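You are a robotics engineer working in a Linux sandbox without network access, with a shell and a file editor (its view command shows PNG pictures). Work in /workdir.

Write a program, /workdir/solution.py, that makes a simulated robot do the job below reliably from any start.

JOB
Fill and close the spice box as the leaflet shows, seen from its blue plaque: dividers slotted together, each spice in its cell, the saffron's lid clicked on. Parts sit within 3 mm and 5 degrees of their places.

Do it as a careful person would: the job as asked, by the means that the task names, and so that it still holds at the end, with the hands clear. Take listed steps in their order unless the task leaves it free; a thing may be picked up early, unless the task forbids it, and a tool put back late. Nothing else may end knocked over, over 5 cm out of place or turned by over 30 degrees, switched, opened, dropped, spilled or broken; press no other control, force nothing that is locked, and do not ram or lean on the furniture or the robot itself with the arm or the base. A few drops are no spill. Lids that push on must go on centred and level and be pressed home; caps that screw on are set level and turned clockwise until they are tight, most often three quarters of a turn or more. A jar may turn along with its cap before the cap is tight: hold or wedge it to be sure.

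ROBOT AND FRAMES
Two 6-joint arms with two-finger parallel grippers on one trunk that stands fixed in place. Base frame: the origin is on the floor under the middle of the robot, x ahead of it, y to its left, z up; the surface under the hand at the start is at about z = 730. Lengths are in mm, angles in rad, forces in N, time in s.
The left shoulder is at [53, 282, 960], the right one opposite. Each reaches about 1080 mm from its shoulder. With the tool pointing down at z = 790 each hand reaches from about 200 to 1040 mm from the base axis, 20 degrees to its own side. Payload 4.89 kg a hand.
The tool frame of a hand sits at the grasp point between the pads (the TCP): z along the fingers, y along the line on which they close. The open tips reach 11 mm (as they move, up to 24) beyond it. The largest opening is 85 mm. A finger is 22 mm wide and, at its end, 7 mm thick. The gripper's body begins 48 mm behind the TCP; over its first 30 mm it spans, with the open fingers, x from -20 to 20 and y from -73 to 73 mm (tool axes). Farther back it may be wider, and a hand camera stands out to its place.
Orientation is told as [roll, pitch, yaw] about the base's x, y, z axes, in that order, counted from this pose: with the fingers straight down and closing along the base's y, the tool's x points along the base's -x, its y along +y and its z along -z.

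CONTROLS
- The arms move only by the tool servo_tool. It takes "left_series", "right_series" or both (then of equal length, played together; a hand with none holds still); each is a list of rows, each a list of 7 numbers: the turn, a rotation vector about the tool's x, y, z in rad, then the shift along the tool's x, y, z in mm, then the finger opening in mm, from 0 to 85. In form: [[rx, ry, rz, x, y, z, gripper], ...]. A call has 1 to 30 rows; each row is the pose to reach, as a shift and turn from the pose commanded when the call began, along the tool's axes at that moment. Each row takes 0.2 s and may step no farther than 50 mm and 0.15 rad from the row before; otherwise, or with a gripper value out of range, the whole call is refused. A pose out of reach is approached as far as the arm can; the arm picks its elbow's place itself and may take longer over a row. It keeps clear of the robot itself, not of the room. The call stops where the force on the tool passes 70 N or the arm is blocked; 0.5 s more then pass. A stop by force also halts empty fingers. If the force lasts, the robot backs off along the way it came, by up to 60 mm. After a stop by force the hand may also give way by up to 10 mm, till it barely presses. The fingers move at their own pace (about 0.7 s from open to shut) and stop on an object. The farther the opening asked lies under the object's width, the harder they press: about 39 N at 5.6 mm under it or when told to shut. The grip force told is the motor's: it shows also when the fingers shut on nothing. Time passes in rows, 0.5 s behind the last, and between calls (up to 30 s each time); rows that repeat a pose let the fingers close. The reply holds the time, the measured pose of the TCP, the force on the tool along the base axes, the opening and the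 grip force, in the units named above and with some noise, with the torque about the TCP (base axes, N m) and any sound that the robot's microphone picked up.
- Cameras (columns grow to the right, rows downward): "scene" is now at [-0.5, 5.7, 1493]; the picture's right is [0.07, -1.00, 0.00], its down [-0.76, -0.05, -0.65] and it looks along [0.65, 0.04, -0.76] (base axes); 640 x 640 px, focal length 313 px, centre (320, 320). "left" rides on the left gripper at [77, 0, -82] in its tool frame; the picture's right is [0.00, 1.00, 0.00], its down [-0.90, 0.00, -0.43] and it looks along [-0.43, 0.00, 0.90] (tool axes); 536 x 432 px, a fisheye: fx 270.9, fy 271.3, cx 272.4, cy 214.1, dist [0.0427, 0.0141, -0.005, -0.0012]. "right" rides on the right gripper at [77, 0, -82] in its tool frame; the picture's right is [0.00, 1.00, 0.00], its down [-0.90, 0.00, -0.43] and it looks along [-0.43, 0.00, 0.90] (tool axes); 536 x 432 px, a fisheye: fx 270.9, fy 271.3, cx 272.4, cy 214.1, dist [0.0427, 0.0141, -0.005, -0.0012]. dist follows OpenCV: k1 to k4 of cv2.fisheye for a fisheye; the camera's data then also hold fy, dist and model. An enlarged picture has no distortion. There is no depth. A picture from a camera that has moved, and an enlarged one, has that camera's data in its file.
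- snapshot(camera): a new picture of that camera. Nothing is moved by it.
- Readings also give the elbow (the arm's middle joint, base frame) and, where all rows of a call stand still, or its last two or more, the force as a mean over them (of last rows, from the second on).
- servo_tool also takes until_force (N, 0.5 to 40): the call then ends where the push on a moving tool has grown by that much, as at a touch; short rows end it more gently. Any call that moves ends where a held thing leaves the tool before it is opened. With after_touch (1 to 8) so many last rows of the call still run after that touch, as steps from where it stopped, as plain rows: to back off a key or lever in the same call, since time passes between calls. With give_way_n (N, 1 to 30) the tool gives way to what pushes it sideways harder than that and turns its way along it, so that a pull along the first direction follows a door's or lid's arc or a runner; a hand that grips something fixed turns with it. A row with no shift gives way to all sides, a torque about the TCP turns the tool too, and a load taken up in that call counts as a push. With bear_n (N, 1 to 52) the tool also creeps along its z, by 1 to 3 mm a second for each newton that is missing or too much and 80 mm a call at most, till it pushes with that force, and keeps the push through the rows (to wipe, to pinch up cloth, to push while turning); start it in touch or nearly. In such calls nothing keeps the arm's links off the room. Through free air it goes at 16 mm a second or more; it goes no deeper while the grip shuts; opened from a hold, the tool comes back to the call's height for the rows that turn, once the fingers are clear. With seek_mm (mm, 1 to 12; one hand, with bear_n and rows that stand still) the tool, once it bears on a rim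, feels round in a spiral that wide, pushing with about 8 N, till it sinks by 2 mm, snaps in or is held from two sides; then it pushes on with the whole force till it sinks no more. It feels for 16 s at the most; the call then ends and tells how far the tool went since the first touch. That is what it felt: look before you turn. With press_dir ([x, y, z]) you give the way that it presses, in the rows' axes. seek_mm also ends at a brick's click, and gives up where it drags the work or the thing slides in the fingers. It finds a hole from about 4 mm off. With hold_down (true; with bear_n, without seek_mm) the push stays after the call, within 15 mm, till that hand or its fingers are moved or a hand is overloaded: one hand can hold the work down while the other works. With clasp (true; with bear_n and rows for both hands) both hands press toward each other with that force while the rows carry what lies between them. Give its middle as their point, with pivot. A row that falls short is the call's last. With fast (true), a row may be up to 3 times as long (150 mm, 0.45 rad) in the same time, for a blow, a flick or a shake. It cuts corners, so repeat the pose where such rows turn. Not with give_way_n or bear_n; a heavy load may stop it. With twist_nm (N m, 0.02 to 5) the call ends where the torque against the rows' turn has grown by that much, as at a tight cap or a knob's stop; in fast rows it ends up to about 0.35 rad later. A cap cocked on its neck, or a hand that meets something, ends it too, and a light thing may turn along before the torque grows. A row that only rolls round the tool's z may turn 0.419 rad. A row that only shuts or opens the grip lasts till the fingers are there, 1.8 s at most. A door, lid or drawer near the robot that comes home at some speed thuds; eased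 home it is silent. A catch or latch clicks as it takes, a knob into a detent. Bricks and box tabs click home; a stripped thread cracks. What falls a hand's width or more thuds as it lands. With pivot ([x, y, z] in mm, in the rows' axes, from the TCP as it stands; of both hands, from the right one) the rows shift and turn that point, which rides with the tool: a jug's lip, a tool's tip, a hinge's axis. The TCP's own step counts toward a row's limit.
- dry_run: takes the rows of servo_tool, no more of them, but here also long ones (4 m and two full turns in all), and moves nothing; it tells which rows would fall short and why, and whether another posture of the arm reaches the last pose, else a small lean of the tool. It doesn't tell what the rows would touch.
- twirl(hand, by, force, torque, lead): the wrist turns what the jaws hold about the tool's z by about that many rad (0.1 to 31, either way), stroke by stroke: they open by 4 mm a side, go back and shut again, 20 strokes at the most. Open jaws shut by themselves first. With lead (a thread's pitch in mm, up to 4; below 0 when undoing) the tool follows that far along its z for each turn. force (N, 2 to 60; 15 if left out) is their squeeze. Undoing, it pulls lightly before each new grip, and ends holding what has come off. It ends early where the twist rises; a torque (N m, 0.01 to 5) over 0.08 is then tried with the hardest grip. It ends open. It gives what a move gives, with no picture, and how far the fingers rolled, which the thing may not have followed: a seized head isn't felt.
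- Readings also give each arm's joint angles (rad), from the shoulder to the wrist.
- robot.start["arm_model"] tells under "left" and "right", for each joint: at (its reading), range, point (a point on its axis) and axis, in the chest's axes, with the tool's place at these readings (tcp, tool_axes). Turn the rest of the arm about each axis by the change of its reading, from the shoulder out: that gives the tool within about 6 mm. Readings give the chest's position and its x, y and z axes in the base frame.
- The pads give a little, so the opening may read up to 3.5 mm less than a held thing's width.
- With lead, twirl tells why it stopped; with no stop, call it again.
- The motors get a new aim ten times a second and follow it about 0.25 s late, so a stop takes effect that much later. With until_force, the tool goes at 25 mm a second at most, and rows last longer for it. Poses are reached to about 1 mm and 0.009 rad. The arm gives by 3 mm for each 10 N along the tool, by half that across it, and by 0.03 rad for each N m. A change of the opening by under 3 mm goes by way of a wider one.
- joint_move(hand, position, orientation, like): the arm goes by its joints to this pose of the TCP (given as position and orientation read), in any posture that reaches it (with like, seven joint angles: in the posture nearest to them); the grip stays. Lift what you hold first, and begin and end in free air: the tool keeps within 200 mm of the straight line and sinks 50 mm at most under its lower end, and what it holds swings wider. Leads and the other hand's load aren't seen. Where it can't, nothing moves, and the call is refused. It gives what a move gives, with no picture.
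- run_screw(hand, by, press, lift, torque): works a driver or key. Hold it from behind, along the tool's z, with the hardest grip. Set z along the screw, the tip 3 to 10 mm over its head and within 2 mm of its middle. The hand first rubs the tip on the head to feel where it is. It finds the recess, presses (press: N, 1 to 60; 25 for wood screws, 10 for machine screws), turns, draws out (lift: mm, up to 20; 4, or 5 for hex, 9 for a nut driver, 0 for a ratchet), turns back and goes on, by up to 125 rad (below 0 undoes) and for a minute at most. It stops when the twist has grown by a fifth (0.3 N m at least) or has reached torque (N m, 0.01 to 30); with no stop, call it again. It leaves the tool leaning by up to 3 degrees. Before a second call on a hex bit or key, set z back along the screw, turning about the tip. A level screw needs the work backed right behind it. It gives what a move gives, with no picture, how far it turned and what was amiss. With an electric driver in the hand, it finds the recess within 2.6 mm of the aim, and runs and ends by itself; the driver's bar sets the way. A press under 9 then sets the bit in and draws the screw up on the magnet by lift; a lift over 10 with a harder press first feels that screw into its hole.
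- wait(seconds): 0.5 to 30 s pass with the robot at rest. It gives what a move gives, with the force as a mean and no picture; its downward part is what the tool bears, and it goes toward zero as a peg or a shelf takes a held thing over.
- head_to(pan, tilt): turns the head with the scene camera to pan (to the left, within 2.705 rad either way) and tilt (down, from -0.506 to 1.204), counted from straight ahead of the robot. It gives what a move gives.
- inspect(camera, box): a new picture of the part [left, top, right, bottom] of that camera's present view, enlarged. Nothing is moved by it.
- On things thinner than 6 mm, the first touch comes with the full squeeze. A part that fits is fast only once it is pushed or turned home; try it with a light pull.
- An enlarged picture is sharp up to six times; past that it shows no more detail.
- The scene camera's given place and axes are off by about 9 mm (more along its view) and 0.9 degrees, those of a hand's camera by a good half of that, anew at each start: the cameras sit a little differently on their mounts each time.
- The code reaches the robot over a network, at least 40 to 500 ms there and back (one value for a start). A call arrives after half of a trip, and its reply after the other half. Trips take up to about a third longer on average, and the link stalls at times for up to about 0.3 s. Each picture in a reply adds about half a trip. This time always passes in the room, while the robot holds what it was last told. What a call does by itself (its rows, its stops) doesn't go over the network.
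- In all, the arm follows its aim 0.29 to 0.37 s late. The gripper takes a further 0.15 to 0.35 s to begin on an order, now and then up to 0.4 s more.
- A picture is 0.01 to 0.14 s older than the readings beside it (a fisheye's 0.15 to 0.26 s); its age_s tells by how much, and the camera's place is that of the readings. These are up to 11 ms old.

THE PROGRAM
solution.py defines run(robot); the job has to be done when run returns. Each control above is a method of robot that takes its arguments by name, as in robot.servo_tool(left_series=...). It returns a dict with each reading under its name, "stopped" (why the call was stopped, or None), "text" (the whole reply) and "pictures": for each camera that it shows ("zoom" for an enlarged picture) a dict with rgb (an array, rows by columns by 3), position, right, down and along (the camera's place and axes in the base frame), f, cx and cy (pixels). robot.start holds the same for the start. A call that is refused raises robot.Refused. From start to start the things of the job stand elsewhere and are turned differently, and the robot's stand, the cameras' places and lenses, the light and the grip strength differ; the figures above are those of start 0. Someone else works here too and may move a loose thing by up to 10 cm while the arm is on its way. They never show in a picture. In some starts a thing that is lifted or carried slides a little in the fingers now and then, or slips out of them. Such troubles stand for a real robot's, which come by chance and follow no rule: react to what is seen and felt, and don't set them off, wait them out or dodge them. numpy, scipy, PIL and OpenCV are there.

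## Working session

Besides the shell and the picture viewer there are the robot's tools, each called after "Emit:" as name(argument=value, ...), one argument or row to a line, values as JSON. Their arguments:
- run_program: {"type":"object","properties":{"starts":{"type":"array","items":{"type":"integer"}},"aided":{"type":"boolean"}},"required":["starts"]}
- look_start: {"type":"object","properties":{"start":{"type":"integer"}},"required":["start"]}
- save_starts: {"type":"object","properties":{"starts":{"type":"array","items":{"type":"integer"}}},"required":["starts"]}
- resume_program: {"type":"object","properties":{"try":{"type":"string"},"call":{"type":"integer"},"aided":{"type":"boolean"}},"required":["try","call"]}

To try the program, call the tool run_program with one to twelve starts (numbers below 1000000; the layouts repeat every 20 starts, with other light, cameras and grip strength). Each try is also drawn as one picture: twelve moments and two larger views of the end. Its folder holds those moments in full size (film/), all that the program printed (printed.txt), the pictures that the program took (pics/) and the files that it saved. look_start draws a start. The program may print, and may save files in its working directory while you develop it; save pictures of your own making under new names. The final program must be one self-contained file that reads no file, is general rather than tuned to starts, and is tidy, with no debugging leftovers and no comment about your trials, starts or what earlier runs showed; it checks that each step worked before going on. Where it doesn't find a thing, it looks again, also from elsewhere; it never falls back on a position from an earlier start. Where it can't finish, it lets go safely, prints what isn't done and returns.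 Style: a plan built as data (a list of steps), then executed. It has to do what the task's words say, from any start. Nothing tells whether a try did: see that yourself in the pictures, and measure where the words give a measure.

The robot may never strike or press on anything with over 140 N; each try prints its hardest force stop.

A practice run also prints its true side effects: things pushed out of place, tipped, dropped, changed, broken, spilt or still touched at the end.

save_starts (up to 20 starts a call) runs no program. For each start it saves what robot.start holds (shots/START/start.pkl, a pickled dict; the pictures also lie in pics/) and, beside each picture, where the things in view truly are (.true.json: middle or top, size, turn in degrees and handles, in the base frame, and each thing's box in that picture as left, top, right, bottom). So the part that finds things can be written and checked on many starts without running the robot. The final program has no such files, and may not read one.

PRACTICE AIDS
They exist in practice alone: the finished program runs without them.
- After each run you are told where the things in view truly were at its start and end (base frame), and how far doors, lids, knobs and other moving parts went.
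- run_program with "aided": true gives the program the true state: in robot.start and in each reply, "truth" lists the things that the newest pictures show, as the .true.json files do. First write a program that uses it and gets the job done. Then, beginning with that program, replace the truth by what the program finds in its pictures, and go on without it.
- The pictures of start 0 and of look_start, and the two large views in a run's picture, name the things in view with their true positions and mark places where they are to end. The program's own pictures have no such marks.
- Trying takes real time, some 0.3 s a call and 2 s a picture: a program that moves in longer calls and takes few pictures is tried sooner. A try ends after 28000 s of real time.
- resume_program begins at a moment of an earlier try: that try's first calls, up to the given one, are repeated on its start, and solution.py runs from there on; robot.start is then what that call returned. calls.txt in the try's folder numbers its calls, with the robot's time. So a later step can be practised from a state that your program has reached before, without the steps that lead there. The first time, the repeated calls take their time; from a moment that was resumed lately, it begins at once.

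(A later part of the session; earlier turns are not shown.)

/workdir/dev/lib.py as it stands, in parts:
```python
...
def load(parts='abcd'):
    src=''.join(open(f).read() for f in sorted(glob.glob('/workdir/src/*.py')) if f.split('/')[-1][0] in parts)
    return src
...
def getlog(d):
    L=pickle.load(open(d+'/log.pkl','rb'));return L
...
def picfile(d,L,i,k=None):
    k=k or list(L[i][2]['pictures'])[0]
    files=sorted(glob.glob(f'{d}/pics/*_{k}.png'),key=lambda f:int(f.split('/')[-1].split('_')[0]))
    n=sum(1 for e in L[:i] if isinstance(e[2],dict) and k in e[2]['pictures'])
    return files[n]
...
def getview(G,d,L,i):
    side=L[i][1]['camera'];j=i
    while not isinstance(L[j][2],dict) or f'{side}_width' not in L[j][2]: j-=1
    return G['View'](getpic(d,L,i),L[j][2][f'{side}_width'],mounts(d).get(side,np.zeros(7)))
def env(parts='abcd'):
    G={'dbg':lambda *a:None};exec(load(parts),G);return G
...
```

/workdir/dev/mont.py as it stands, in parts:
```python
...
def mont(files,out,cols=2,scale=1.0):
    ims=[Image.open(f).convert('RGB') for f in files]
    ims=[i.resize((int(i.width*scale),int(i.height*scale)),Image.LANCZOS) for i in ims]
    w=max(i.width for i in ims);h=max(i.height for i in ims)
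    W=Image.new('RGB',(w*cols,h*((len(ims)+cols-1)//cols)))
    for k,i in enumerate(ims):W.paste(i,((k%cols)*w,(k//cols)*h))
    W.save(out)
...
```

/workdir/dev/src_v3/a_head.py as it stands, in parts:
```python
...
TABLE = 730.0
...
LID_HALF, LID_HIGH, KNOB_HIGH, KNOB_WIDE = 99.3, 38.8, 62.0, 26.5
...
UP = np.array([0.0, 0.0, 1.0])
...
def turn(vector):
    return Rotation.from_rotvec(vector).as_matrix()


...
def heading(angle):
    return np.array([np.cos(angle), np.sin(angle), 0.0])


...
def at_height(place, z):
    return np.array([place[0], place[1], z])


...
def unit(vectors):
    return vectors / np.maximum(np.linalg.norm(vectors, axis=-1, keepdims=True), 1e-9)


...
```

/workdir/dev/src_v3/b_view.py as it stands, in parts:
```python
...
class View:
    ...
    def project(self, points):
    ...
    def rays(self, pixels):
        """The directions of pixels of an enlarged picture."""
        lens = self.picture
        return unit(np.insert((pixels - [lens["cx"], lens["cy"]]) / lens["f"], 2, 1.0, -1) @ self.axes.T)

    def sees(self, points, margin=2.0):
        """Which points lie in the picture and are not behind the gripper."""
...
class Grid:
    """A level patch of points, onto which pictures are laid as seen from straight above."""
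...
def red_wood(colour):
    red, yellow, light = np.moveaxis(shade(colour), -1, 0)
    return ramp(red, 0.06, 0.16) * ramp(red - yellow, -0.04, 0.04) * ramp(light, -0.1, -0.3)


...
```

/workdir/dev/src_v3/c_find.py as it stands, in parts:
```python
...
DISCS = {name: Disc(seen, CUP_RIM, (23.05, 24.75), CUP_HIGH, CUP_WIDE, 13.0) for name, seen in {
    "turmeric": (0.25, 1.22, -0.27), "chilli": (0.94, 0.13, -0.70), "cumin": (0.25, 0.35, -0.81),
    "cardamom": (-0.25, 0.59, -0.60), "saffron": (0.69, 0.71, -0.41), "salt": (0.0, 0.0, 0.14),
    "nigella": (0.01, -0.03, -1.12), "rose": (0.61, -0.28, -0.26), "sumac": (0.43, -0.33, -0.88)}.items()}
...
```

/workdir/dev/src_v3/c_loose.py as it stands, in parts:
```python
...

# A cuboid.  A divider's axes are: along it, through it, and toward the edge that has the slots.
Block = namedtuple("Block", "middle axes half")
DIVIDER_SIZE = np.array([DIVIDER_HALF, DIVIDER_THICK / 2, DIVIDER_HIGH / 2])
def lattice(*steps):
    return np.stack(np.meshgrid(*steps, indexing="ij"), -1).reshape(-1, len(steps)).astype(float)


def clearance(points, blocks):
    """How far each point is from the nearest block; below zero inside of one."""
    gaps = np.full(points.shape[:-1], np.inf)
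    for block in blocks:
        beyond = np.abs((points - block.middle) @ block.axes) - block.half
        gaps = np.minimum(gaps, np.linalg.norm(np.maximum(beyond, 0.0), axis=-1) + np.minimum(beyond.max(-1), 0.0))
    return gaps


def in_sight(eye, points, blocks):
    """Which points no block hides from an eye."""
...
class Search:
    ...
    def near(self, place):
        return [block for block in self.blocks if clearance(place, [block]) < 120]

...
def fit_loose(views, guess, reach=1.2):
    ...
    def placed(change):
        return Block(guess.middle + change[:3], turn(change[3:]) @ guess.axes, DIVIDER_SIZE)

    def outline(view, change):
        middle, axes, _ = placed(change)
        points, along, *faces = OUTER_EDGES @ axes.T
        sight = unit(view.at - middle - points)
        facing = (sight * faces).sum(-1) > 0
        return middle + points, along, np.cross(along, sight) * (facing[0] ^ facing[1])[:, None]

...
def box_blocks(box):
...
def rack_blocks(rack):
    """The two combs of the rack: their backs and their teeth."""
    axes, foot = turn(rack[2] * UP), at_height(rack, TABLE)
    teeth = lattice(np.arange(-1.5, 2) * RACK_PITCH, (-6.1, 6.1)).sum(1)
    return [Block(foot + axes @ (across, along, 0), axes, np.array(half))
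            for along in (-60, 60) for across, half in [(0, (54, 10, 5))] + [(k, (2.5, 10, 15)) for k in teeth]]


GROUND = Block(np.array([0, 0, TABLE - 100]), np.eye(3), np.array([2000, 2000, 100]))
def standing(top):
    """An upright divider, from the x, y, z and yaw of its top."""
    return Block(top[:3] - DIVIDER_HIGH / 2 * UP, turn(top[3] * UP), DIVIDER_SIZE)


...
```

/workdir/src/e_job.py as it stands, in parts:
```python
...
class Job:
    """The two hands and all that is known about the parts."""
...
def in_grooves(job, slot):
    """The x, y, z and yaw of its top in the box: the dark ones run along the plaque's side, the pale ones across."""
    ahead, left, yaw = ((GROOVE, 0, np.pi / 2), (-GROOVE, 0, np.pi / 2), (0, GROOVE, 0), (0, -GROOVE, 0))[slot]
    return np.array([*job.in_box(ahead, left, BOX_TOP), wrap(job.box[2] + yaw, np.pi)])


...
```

```bash
cd /workdir && cat > dev/t_cupcases.py <<'EOF'
import sys;sys.path.insert(0,'/workdir/dev')
from lib import *
def cases(pattern='runs/027_start*'):
    out=[]
    for d in sorted(glob.glob('/workdir/'+pattern)):
        L=getlog(d)
        for f in sorted(glob.glob(d+'/case_*.pkl'),key=lambda f:pickle.load(open(f,'rb'))[1]):
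            name,n,side,spot,box,rack,places,truth=pickle.load(open(f,'rb'))
            idx=[i for i in range(n) if L[i][0]=='inspect'][-5:]
            out.append(dict(d=d,L=L,name=name,idx=idx,side=side,spot=spot,box=box,rack=rack,places=places,truth=truth))
    return out
if __name__=='__main__':
    from mont import mont
    C=[c for c in cases() if c['truth'] and c['truth'][0][1]>3]
    print(len(C))
    for k,c in enumerate(C): print(k,c['d'][-2:],c['name'],c['spot'][:2].round(),c['truth'])
    fs=[]
    for k in map(int,sys.argv[1:]): fs+=[picfile(C[k]['d'],C[k]['L'],i) for i in C[k]['idx']]
    print([cv2.imread(f).shape for f in fs[:5]])
    mont(fs,'/workdir/tmp/m.png',5,0.5)
EOF
python3 dev/t_cupcases.py 0 1 9 13 14
```

```text
24
0 60 sumac [635.   1.] [([616.0, 10.0, 773.0], 34, -44.0)]
1 60 cardamom [593.   8.] [([528.0, -98.0, 754.0], 90, 6.0)]
2 60 cumin [578.  13.] [([561.0, 7.0, 772.0], 49, 2.0)]
3 60 turmeric [615. -24.] [([581.0, -75.0, 754.0], 90, -30.0)]
4 61 sumac [681. -30.] [([701.0, -97.0, 754.0], 90, 91.0)]
5 61 cardamom [651.   7.] [([650.0, -97.0, 754.0], 90, 11.0)]
6 61 cumin [670. -39.] [([715.0, -412.0, 754.0], 90, -90.0)]
7 61 chilli [702.  23.] [([660.0, -90.0, 754.0], 90, 9.0)]
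8 63 salt [579. -94.] [([570.0, -85.0, 772.0], 42, 116.0)]
9 63 saffron [559. -95.] [([515.0, -25.0, 761.0], 90, 92.0)]
10 63 cardamom [506. -35.] [([510.0, -82.0, 761.0], 90, 178.0)]
11 63 chilli [514. -68.] [([528.0, -69.0, 807.0], 14, 16.0)]
12 64 cumin [531.  61.] [([509.0, 58.0, 761.0], 90, -93.0)]
13 65 sumac [ 656. -194.] [([708.0, -156.0, 753.0], 180, 125.0)]
14 65 chilli [627.  58.] [([588.0, -73.0, 753.0], 180, 79.0)]
15 65 cap [662. 145.] [([702.0, 137.0, 755.0], 54, -100.0)]
16 67 chilli [638. -25.] [([606.0, -133.0, 754.0], 90, -1.0)]
17 68 saffron [748.  54.] [([722.0, -42.0, 754.0], 90, -175.0)]
18 68 cumin [674.  66.] [([661.0, 118.0, 772.0], 46, -83.0)]
19 68 chilli [650. 109.] [([725.0, 119.0, 761.0], 90, -89.0)]
20 68 turmeric [732.  50.] [([731.0, -21.0, 754.0], 90, 179.0)]
21 68 cap [785.  73.] [([728.0, 24.0, 775.0], 50, 91.0)]
22 71 saffron [636.  19.] [([633.0, -121.0, 753.0], 180, 167.0)]
23 71 turmeric [602.  13.] [([573.0, -125.0, 765.0], 180, -118.0)]
[(536, 536, 3), (536, 536, 3), (536, 536, 3), (536, 536, 3), (536, 536, 3)]
```

View /workdir/tmp/m.png

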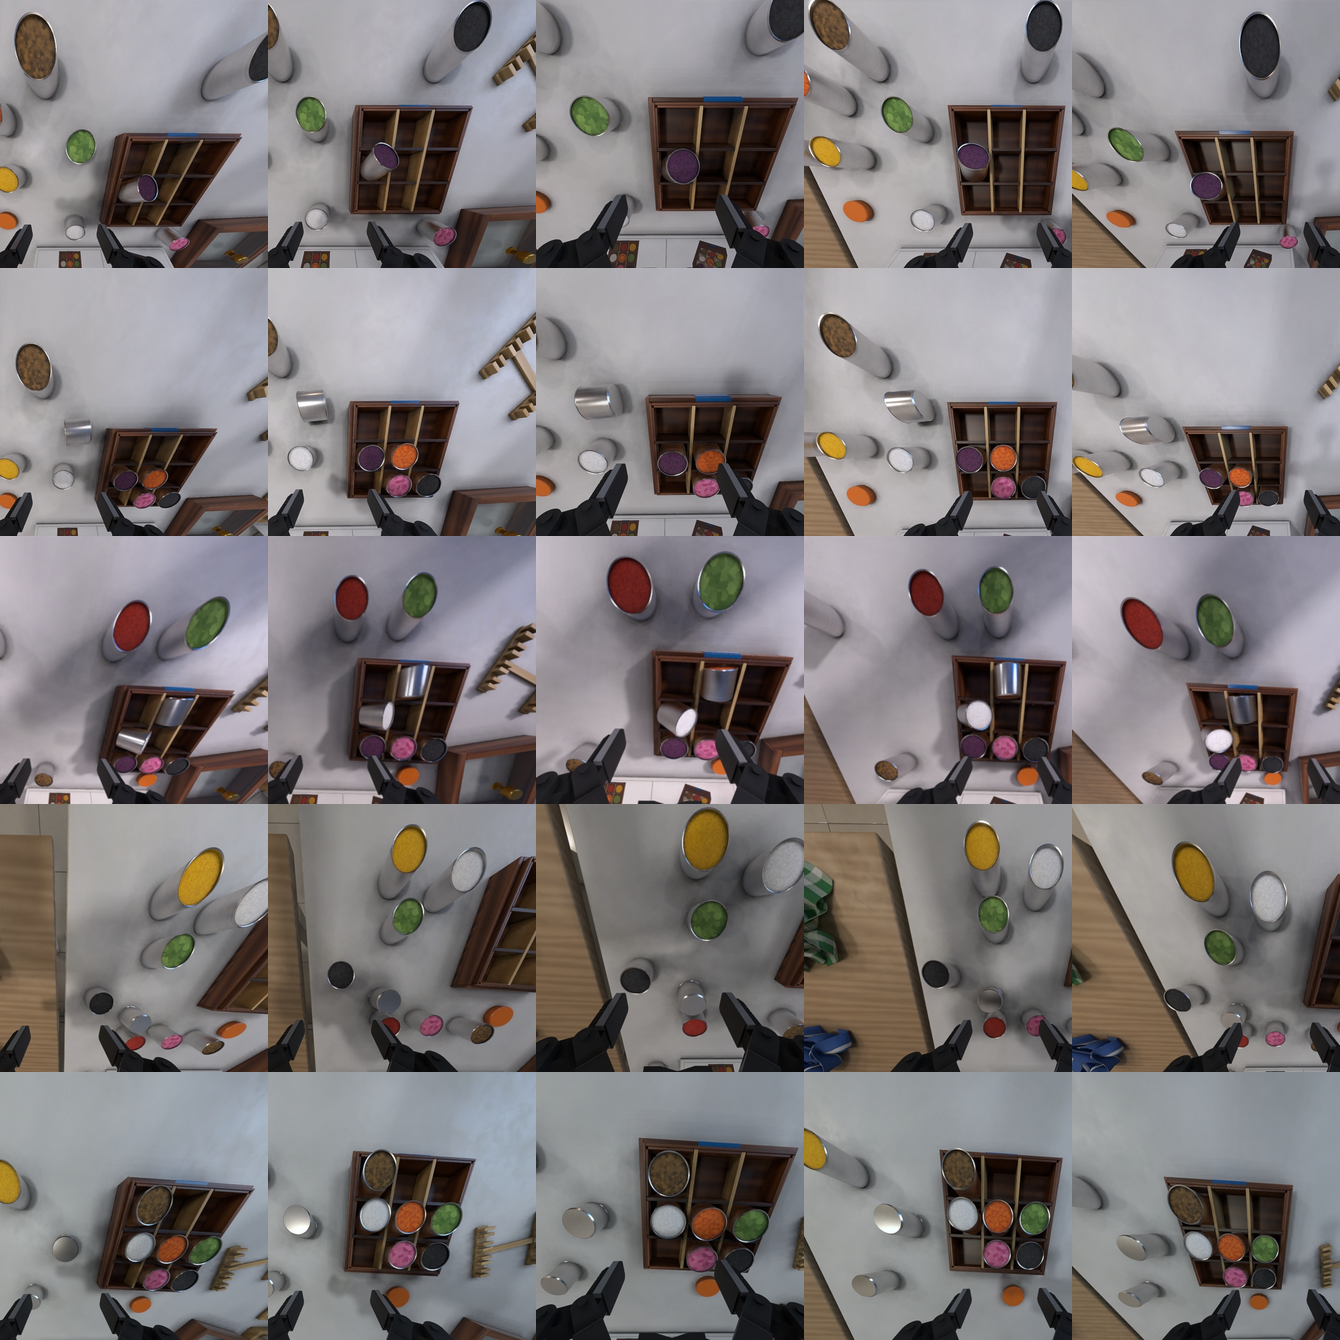

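```bash
cd /workdir && cat > dev/cupsearch.py <<'EOF'

def disc_block(top, disc):
    return Block(top[:3] - disc.high / 2 * UP, np.eye(3), np.array([disc.wide, disc.wide, disc.high]) / 2, True)


def can_outline(eye, middles, axes, half, count):
    """The edges of cylinders that show from an eye: points and tangents."""
    sight = unit(eye - middles)
    ends = axes[..., 2] * np.where((axes[..., 2] * sight).sum(-1, keepdims=True) < 0, -1, 1)
    aside = unit(np.cross(ends, sight))
    frames = np.stack([aside, np.cross(aside, ends), ends], -2)
    angles = (np.arange(count) + 0.5) * 2 * np.pi / count
    rim = np.stack([np.cos(angles), np.sin(angles), 1 + 0 * angles], 1)
    sides = lattice((1, -1), [0], np.linspace(-0.7, 0.7, int(count * half[2] / 100) + 1))
    points = np.concatenate([rim, rim[:count // 2] * [1, 1, -1], sides])
    along = np.concatenate([np.cross(UP, points[:-len(sides)]), np.tile(UP, (len(sides), 1))])
    return middles[..., None, :] + points * half @ frames, along @ frames


def resting_poses(place, reach, blocks, half):
    """Poses in which a cylinder lies on the blocks: middles and axes."""
    grid = Grid(place, reach + 36, TABLE, 2.0)
    heights = np.full(grid.points.shape[:2], TABLE)
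    for block in blocks[1:]:
        top = block.middle[2] + block.half[2]
        heights = np.maximum(heights, top * (clearance(at_level(grid.points, top - 0.1), [block]) < 0))
    inner = np.s_[18:-18:2, 18:-18:2]
    angles = np.arange(24) * np.pi / 12
    body = np.array([r * heading(a) + z * UP for r, z in [(1, -1), (1, 1), (1, -.5), (1, 0), (1, .5), (.7, -1), (.35, -1)] for a in angles]) * (half - 2)
    poses = []
    for tilt in np.radians(np.arange(0, 91, 15)):
        count = int(24 * np.sin(tilt)) + 1
        for azimuth in (np.arange(count) * 2 * np.pi / count)[:count // 2 if tilt > 1.5 else None]:
            axes = turn(azimuth * UP) @ turn([0, tilt, 0])
            rest = np.full(heights[inner].shape, TABLE)
            for x, y, z in body @ axes.T:
                if z < 8:
                    i, j = 18 + int(round(x / 2)), 18 + int(round(y / 2))
                    rest = np.maximum(rest, heights[i:i + heights.shape[0] - 36:2, j:j + heights.shape[1] - 36:2] - z)
            middles = np.concatenate([grid.points[inner][..., :2], rest[..., None] + 2], -1)
            lowest = TABLE - (body @ axes[2]).min()
            keep = (rest > lowest + 1) | (not 0.1 < tilt < 1.5)
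            poses.append((middles[keep], axes))
    return poses


def at_level(points, z):
    return points * [1, 1, 0] + z * UP


class CanSearch(Search):
    def __init__(self, views, blocks, blur):
        self.views, self.blocks, self.maps = views, list(blocks), []
        for view in views:
            colour = cv2.GaussianBlur((view.rgb / view.white).astype(np.float32), (0, 0), 0.9)
            down, right = np.gradient(np.sqrt(colour), axis=(0, 1))
            xx, yy, xy = ((a * b).sum(-1) for a, b in ((right, right), (down, down), (right, down)))
            if blur:
                xx, yy, xy = (cv2.GaussianBlur(a, (0, 0), blur) for a in (xx, yy, xy))
            energy = 0.5 * (xx + yy + cv2.dilate(xx + yy, np.ones((3, 3)))) + 3e-5
            pixels = np.moveaxis(np.indices(xx.shape)[::-1], 0, -1)
            seen = view.sees(view.at + 200 * view.rays(pixels))
            self.maps.append(np.stack([(yy - xx) / energy, -2 * xy / energy, red_wood(colour), seen], -1).astype(np.float32))

    def one(self, k, points, along):
        view, maps = self.views[k], self.maps[k]
        pixel = view.project(points)
        u, v = np.moveaxis(unit(view.project(points + along) - pixel), -1, 0)
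        column, row = np.moveaxis(np.clip(np.rint(pixel), 0, np.array(maps.shape[1::-1]) - 1).astype(int), -1, 0)
        cosine, sine, wood, seen = np.moveaxis(maps[row, column], -1, 0)
        return seen, np.maximum(cosine * (u * u - v * v) + sine * 2 * u * v, 0) ** 2, wood

    def rate(self, middles, axes, half, count, blocks=()):
        total, weights = 0.0, 0.0
        for k, view in enumerate(self.views):
            points, along = can_outline(view.at, middles, axes, half, count)
            seen, edge, wood = self.one(k, points, along)
            seen = seen * in_sight(view.at, points, blocks)
            total, weights = total + (seen * edge).sum(-1), weights + seen.sum(-1)
        return total / (weights + 0.5 * points.shape[-2])

    def polish(self, block, spread):
        blocks = [other for other in self.near(block.middle) if clearance(block.middle, [other]) < 50]
        random = np.random.default_rng(0)
        for scale in (1.0, 0.8, 0.6, 0.4, 0.2):
            steps = np.insert(random.normal(size=(70, 6)), 0, 0.0, 0) * scale * spread
            middles, axes = block.middle + steps[:, :3] @ block.axes.T, block.axes @ turn(steps[:, 3:])
            ratings = self.rate(middles, axes, block.half, 24, blocks)
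            block = block._replace(middle=middles[ratings.argmax()], axes=axes[ratings.argmax()])
        return ratings.max(), block
EOF
python3 - <<'EOF'
p='/workdir/src/c_loose.py';s=open(p).read()
s=s.replace('''# A cuboid.  A divider's axes are: along it, through it, and toward the edge that has the slots.
Block = namedtuple("Block", "middle axes half")''','''# A cuboid, or a cylinder round its third axis.  A divider's axes are: along it, through it, and toward its slots.
Block = namedtuple("Block", "middle axes half round", defaults=[False])''')
s=s.replace('''        beyond = np.abs((points - block.middle) @ block.axes) - block.half
''','''        local = np.abs((points - block.middle) @ block.axes)
        if block.round:
            local[..., 0], local[..., 1] = np.hypot(local[..., 0], local[..., 1]), 0.0
        beyond = local - block.half
''')
s=s.replace('middle, axes, _ = placed(change)','middle, axes, *_ = placed(change)')
open(p,'w').write(s)
EOF
cat > dev/t_cup1.py <<'EOF'
import sys,time;sys.path.insert(0,'/workdir/dev')
from lib import *
from t_cupcases import cases
G=env('abcde');exec(open('/workdir/dev/cupsearch.py').read(),G);globals().update({k:v for k,v in G.items() if not k.startswith('__')})
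C=[c for c in cases() if c['truth'] and c['truth'][0][1]>3]
class J: pass
def scene(c):
    j=Job.__new__(Job);j.box,j.rack,j.places=c['box'],c['rack'],c['places']
    lid=j.places['lid']
    return [GROUND,*box_blocks(j.box),*rack_blocks(j.rack),*[standing(in_grooves(j,k)) for k in range(4)],
      Block(at_height(lid, TABLE), turn(lid[3] * UP), np.array([LID_HALF, LID_HALF, LID_HIGH])),
      *[disc_block(p,DISCS[n]) for n,p in j.places.items() if n in DISCS and n!=c['name']]]
if __name__=='__main__':
  for k in (map(int,sys.argv[1:]) if sys.argv[1:] else range(len(C))):
    c=C[k];views=[getview(G,c['d'],c['L'],i) for i in c['idx']]
    blocks=scene(c);disc=DISCS[c['name']];half=disc_block(np.zeros(3),disc).half
    t=time.time()
    poses=resting_poses(c['spot'],160,blocks,half);n=sum(len(m) for m,_ in poses);t1=time.time()-t
    S=CanSearch(views,blocks,1.5)
    R=np.concatenate([S.rate(m,a,half,12) for m,a in poses]);M=np.concatenate([m for m,_ in poses]);A=np.concatenate([np.tile(a,(len(m),1,1)) for m,a in poses])
    t2=time.time()-t
    tr=np.array(c['truth'][0][0]);cand=[]
    for i in np.argsort(-R)[:5000]:
        if all(np.linalg.norm(M[i]-M[j])>7 or abs(A[i][:,2]@A[j][:,2])<0.9 for j in cand): cand.append(i)
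        if len(cand)==40:break
    S=CanSearch(views,blocks,0)
    P=[S.polish(Block(M[i],A[i],half,True),np.array([2,2,2,.1,.1,0])) for i in cand]
    rank=[r for r,i in enumerate(cand) if np.linalg.norm(P[r][1].middle-tr)<4]
    P.sort(key=lambda p:-p[0])
    print(k,c['name'],c['truth'],n,f'{t1:.1f} {t2:.1f} {time.time()-t:.1f}','coarse ranks',rank[:4])
    shown=[]
    for r,b in P:
        if all(np.linalg.norm(b.middle-o)>12 for o in shown) and len(shown)<3:
            shown.append(b.middle);print('     ',round(r,2),b.middle.round(),round(np.degrees(np.arccos(abs(b.axes[2,2])))),'*' if np.linalg.norm(b.middle-tr)<4 else '')
    sys.stdout.flush()
EOF
export OMP_NUM_THREADS=1; (python3 dev/t_cup1.py 0 1 2 3 4 5 7 8 9 10 11 > tmp/a.txt 2>&1 &  python3 dev/t_cup1.py 12 13 14 15 16 17 18 19 20 21 22 23 > tmp/b.txt 2>&1; wait); cat tmp/a.txt tmp/b.txt
```

```text
0 sumac [([616.0, 10.0, 773.0], 34, -44.0)] 467479 1.0 30.5 41.5 coarse ranks [0, 7]
      0.39 [617.  11. 771.] 28 *
      0.38 [676.  68. 761.] 85 
      0.37 [750.  69. 761.] 50 
1 cardamom [([528.0, -98.0, 754.0], 90, 6.0)] 416328 1.0 26.6 37.6 coarse ranks [16]
      0.43 [621.   9. 760.] 2 
      0.37 [528. -98. 754.] 87 *
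      0.34 [724. 106. 795.] 58 
2 cumin [([561.0, 7.0, 772.0], 49, 2.0)] 406043 1.0 28.9 39.3 coarse ranks [1, 17, 26, 34]
      0.42 [622.   9. 762.] 2 
      0.42 [561.   8. 774.] 48 *
      0.37 [528. -97. 755.] 88 
3 turmeric [([581.0, -75.0, 754.0], 90, -30.0)] 373560 1.0 26.5 37.7 coarse ranks [2]
      0.44 [561.   9. 774.] 48 
      0.41 [582. -72. 755.] 87 *
      0.39 [620.  10. 757.] 8 
4 sumac [([701.0, -97.0, 754.0], 90, 91.0)] 431076 1.0 32.7 43.1 coarse ranks [11]
      0.35 [702. -96. 755.] 89 *
      0.31 [712.  88. 761.] 88 
      0.31 [597. 132. 759.] 79 
5 cardamom [([650.0, -97.0, 754.0], 90, 11.0)] 396267 0.9 26.6 37.7 coarse ranks [2]
      0.38 [703. -65. 755.] 88 
      0.37 [651. -99. 753.] 86 *
      0.36 [ 809. -125.  805.] 2 
7 chilli [([660.0, -90.0, 754.0], 90, 9.0)] 399687 0.9 30.1 42.0 coarse ranks [6]
      0.34 [723.  27. 765.] 90 
      0.34 [660. -90. 754.] 88 *
      0.33 [708. -44. 754.] 87 
8 salt [([570.0, -85.0, 772.0], 42, 116.0)] 417817 1.0 28.1 38.7 coarse ranks [0, 7, 29]
      0.47 [570. -84. 773.] 41 *
      0.33 [510. -23. 758.] 89 
      0.33 [513.  35. 760.] 89 
9 saffron [([515.0, -25.0, 761.0], 90, 92.0)] 427247 0.9 28.9 39.6 coarse ranks [1]
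      0.49 [571. -84. 773.] 41 
      0.42 [514. -25. 762.] 89 *
      0.35 [514. -21. 781.] 88 
10 cardamom [([510.0, -82.0, 761.0], 90, 178.0)] 413829 0.9 28.1 39.2 coarse ranks [1, 14]
      0.46 [571. -85. 773.] 43 
      0.44 [512. -25. 763.] 84 
      0.43 [510. -84. 762.] 86 *
11 chilli [([528.0, -69.0, 807.0], 14, 16.0)] 403265 0.9 27.3 37.5 coarse ranks []
      0.38 [574.  36. 762.] 82 
      0.35 [514. -25. 762.] 89 
      0.31 [573.  37. 775.] 88 
12 cumin [([509.0, 58.0, 761.0], 90, -93.0)] 418972 1.1 26.1 37.3 coarse ranks [0, 8, 12, 16]
      0.45 [508.  57. 762.] 87 *
      0.33 [508.  64. 775.] 78 
      0.29 [508.  51. 778.] 63 
13 sumac [([708.0, -156.0, 753.0], 180, 125.0)] 286007 1.0 17.6 21.7 coarse ranks [0, 9]
      0.35 [ 709. -155.  752.] 1 *
      0.3 [ 807. -344.  758.] 88 
      0.29 [ 792. -343.  752.] 86 
14 chilli [([588.0, -73.0, 753.0], 180, 79.0)] 402918 1.2 28.7 40.8 coarse ranks [0, 24]
      0.38 [588. -72. 752.] 1 *
      0.3 [641.  52. 762.] 88 
      0.28 [713. 143. 763.] 76 
15 cap [([702.0, 137.0, 755.0], 54, -100.0)] 350562 0.8 20.3 30.0 coarse ranks [1]
      0.46 [701. 138. 755.] 56 *
      0.33 [693.  68. 758.] 61 
      0.32 [692.  48. 757.] 61 
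16 chilli [([606.0, -133.0, 754.0], 90, -1.0)] 373304 1.0 29.9 43.0 coarse ranks [0]
      0.34 [ 607. -134.  755.] 87 *
      0.34 [790.  96. 765.] 58 
      0.29 [610.  95. 772.] 48 
17 saffron [([722.0, -42.0, 754.0], 90, -175.0)] 421719 0.8 30.7 41.6 coarse ranks [2, 29]
      0.32 [661. 117. 759.] 83 
      0.32 [716. 181. 761.] 84 
      0.32 [721. -44. 753.] 90 *
18 cumin [([661.0, 118.0, 772.0], 46, -83.0)] 401267 0.9 28.2 39.2 coarse ranks [0, 15, 24]
      0.43 [661. 118. 773.] 45 *
      0.38 [722. -44. 755.] 87 
      0.3 [659.  59. 766.] 80 
19 chilli [([725.0, 119.0, 761.0], 90, -89.0)] 370335 0.8 27.3 36.8 coarse ranks [9]
      0.44 [660. 118. 774.] 45 
      0.42 [725. 120. 761.] 87 *
      0.39 [722. -44. 755.] 89 
20 turmeric [([731.0, -21.0, 754.0], 90, 179.0)] 384400 0.8 25.0 35.1 coarse ranks [2]
      0.45 [725. 119. 762.] 89 
      0.39 [659. 118. 771.] 47 
      0.36 [730. -79. 754.] 89 
21 cap [([728.0, 24.0, 775.0], 50, 91.0)] 345653 1.1 22.5 32.6 coarse ranks [21]
      0.47 [728.  24. 776.] 51 *
      0.35 [826. 162. 759.] 60 
      0.33 [826. 150. 761.] 60 
22 saffron [([633.0, -121.0, 753.0], 180, 167.0)] 398393 0.8 28.9 39.4 coarse ranks [0]
      0.39 [ 633. -122.  753.] 5 *
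      0.3 [567. 151. 766.] 84 
      0.3 [551.  96. 758.] 89 
23 turmeric [([573.0, -125.0, 765.0], 180, -118.0)] 389116 0.9 27.6 37.8 coarse ranks [0, 2, 10]
      0.38 [ 573. -127.  764.] 4 *
      0.37 [ 633. -123.  752.] 1 
      0.34 [727.  15. 762.] 53 
```

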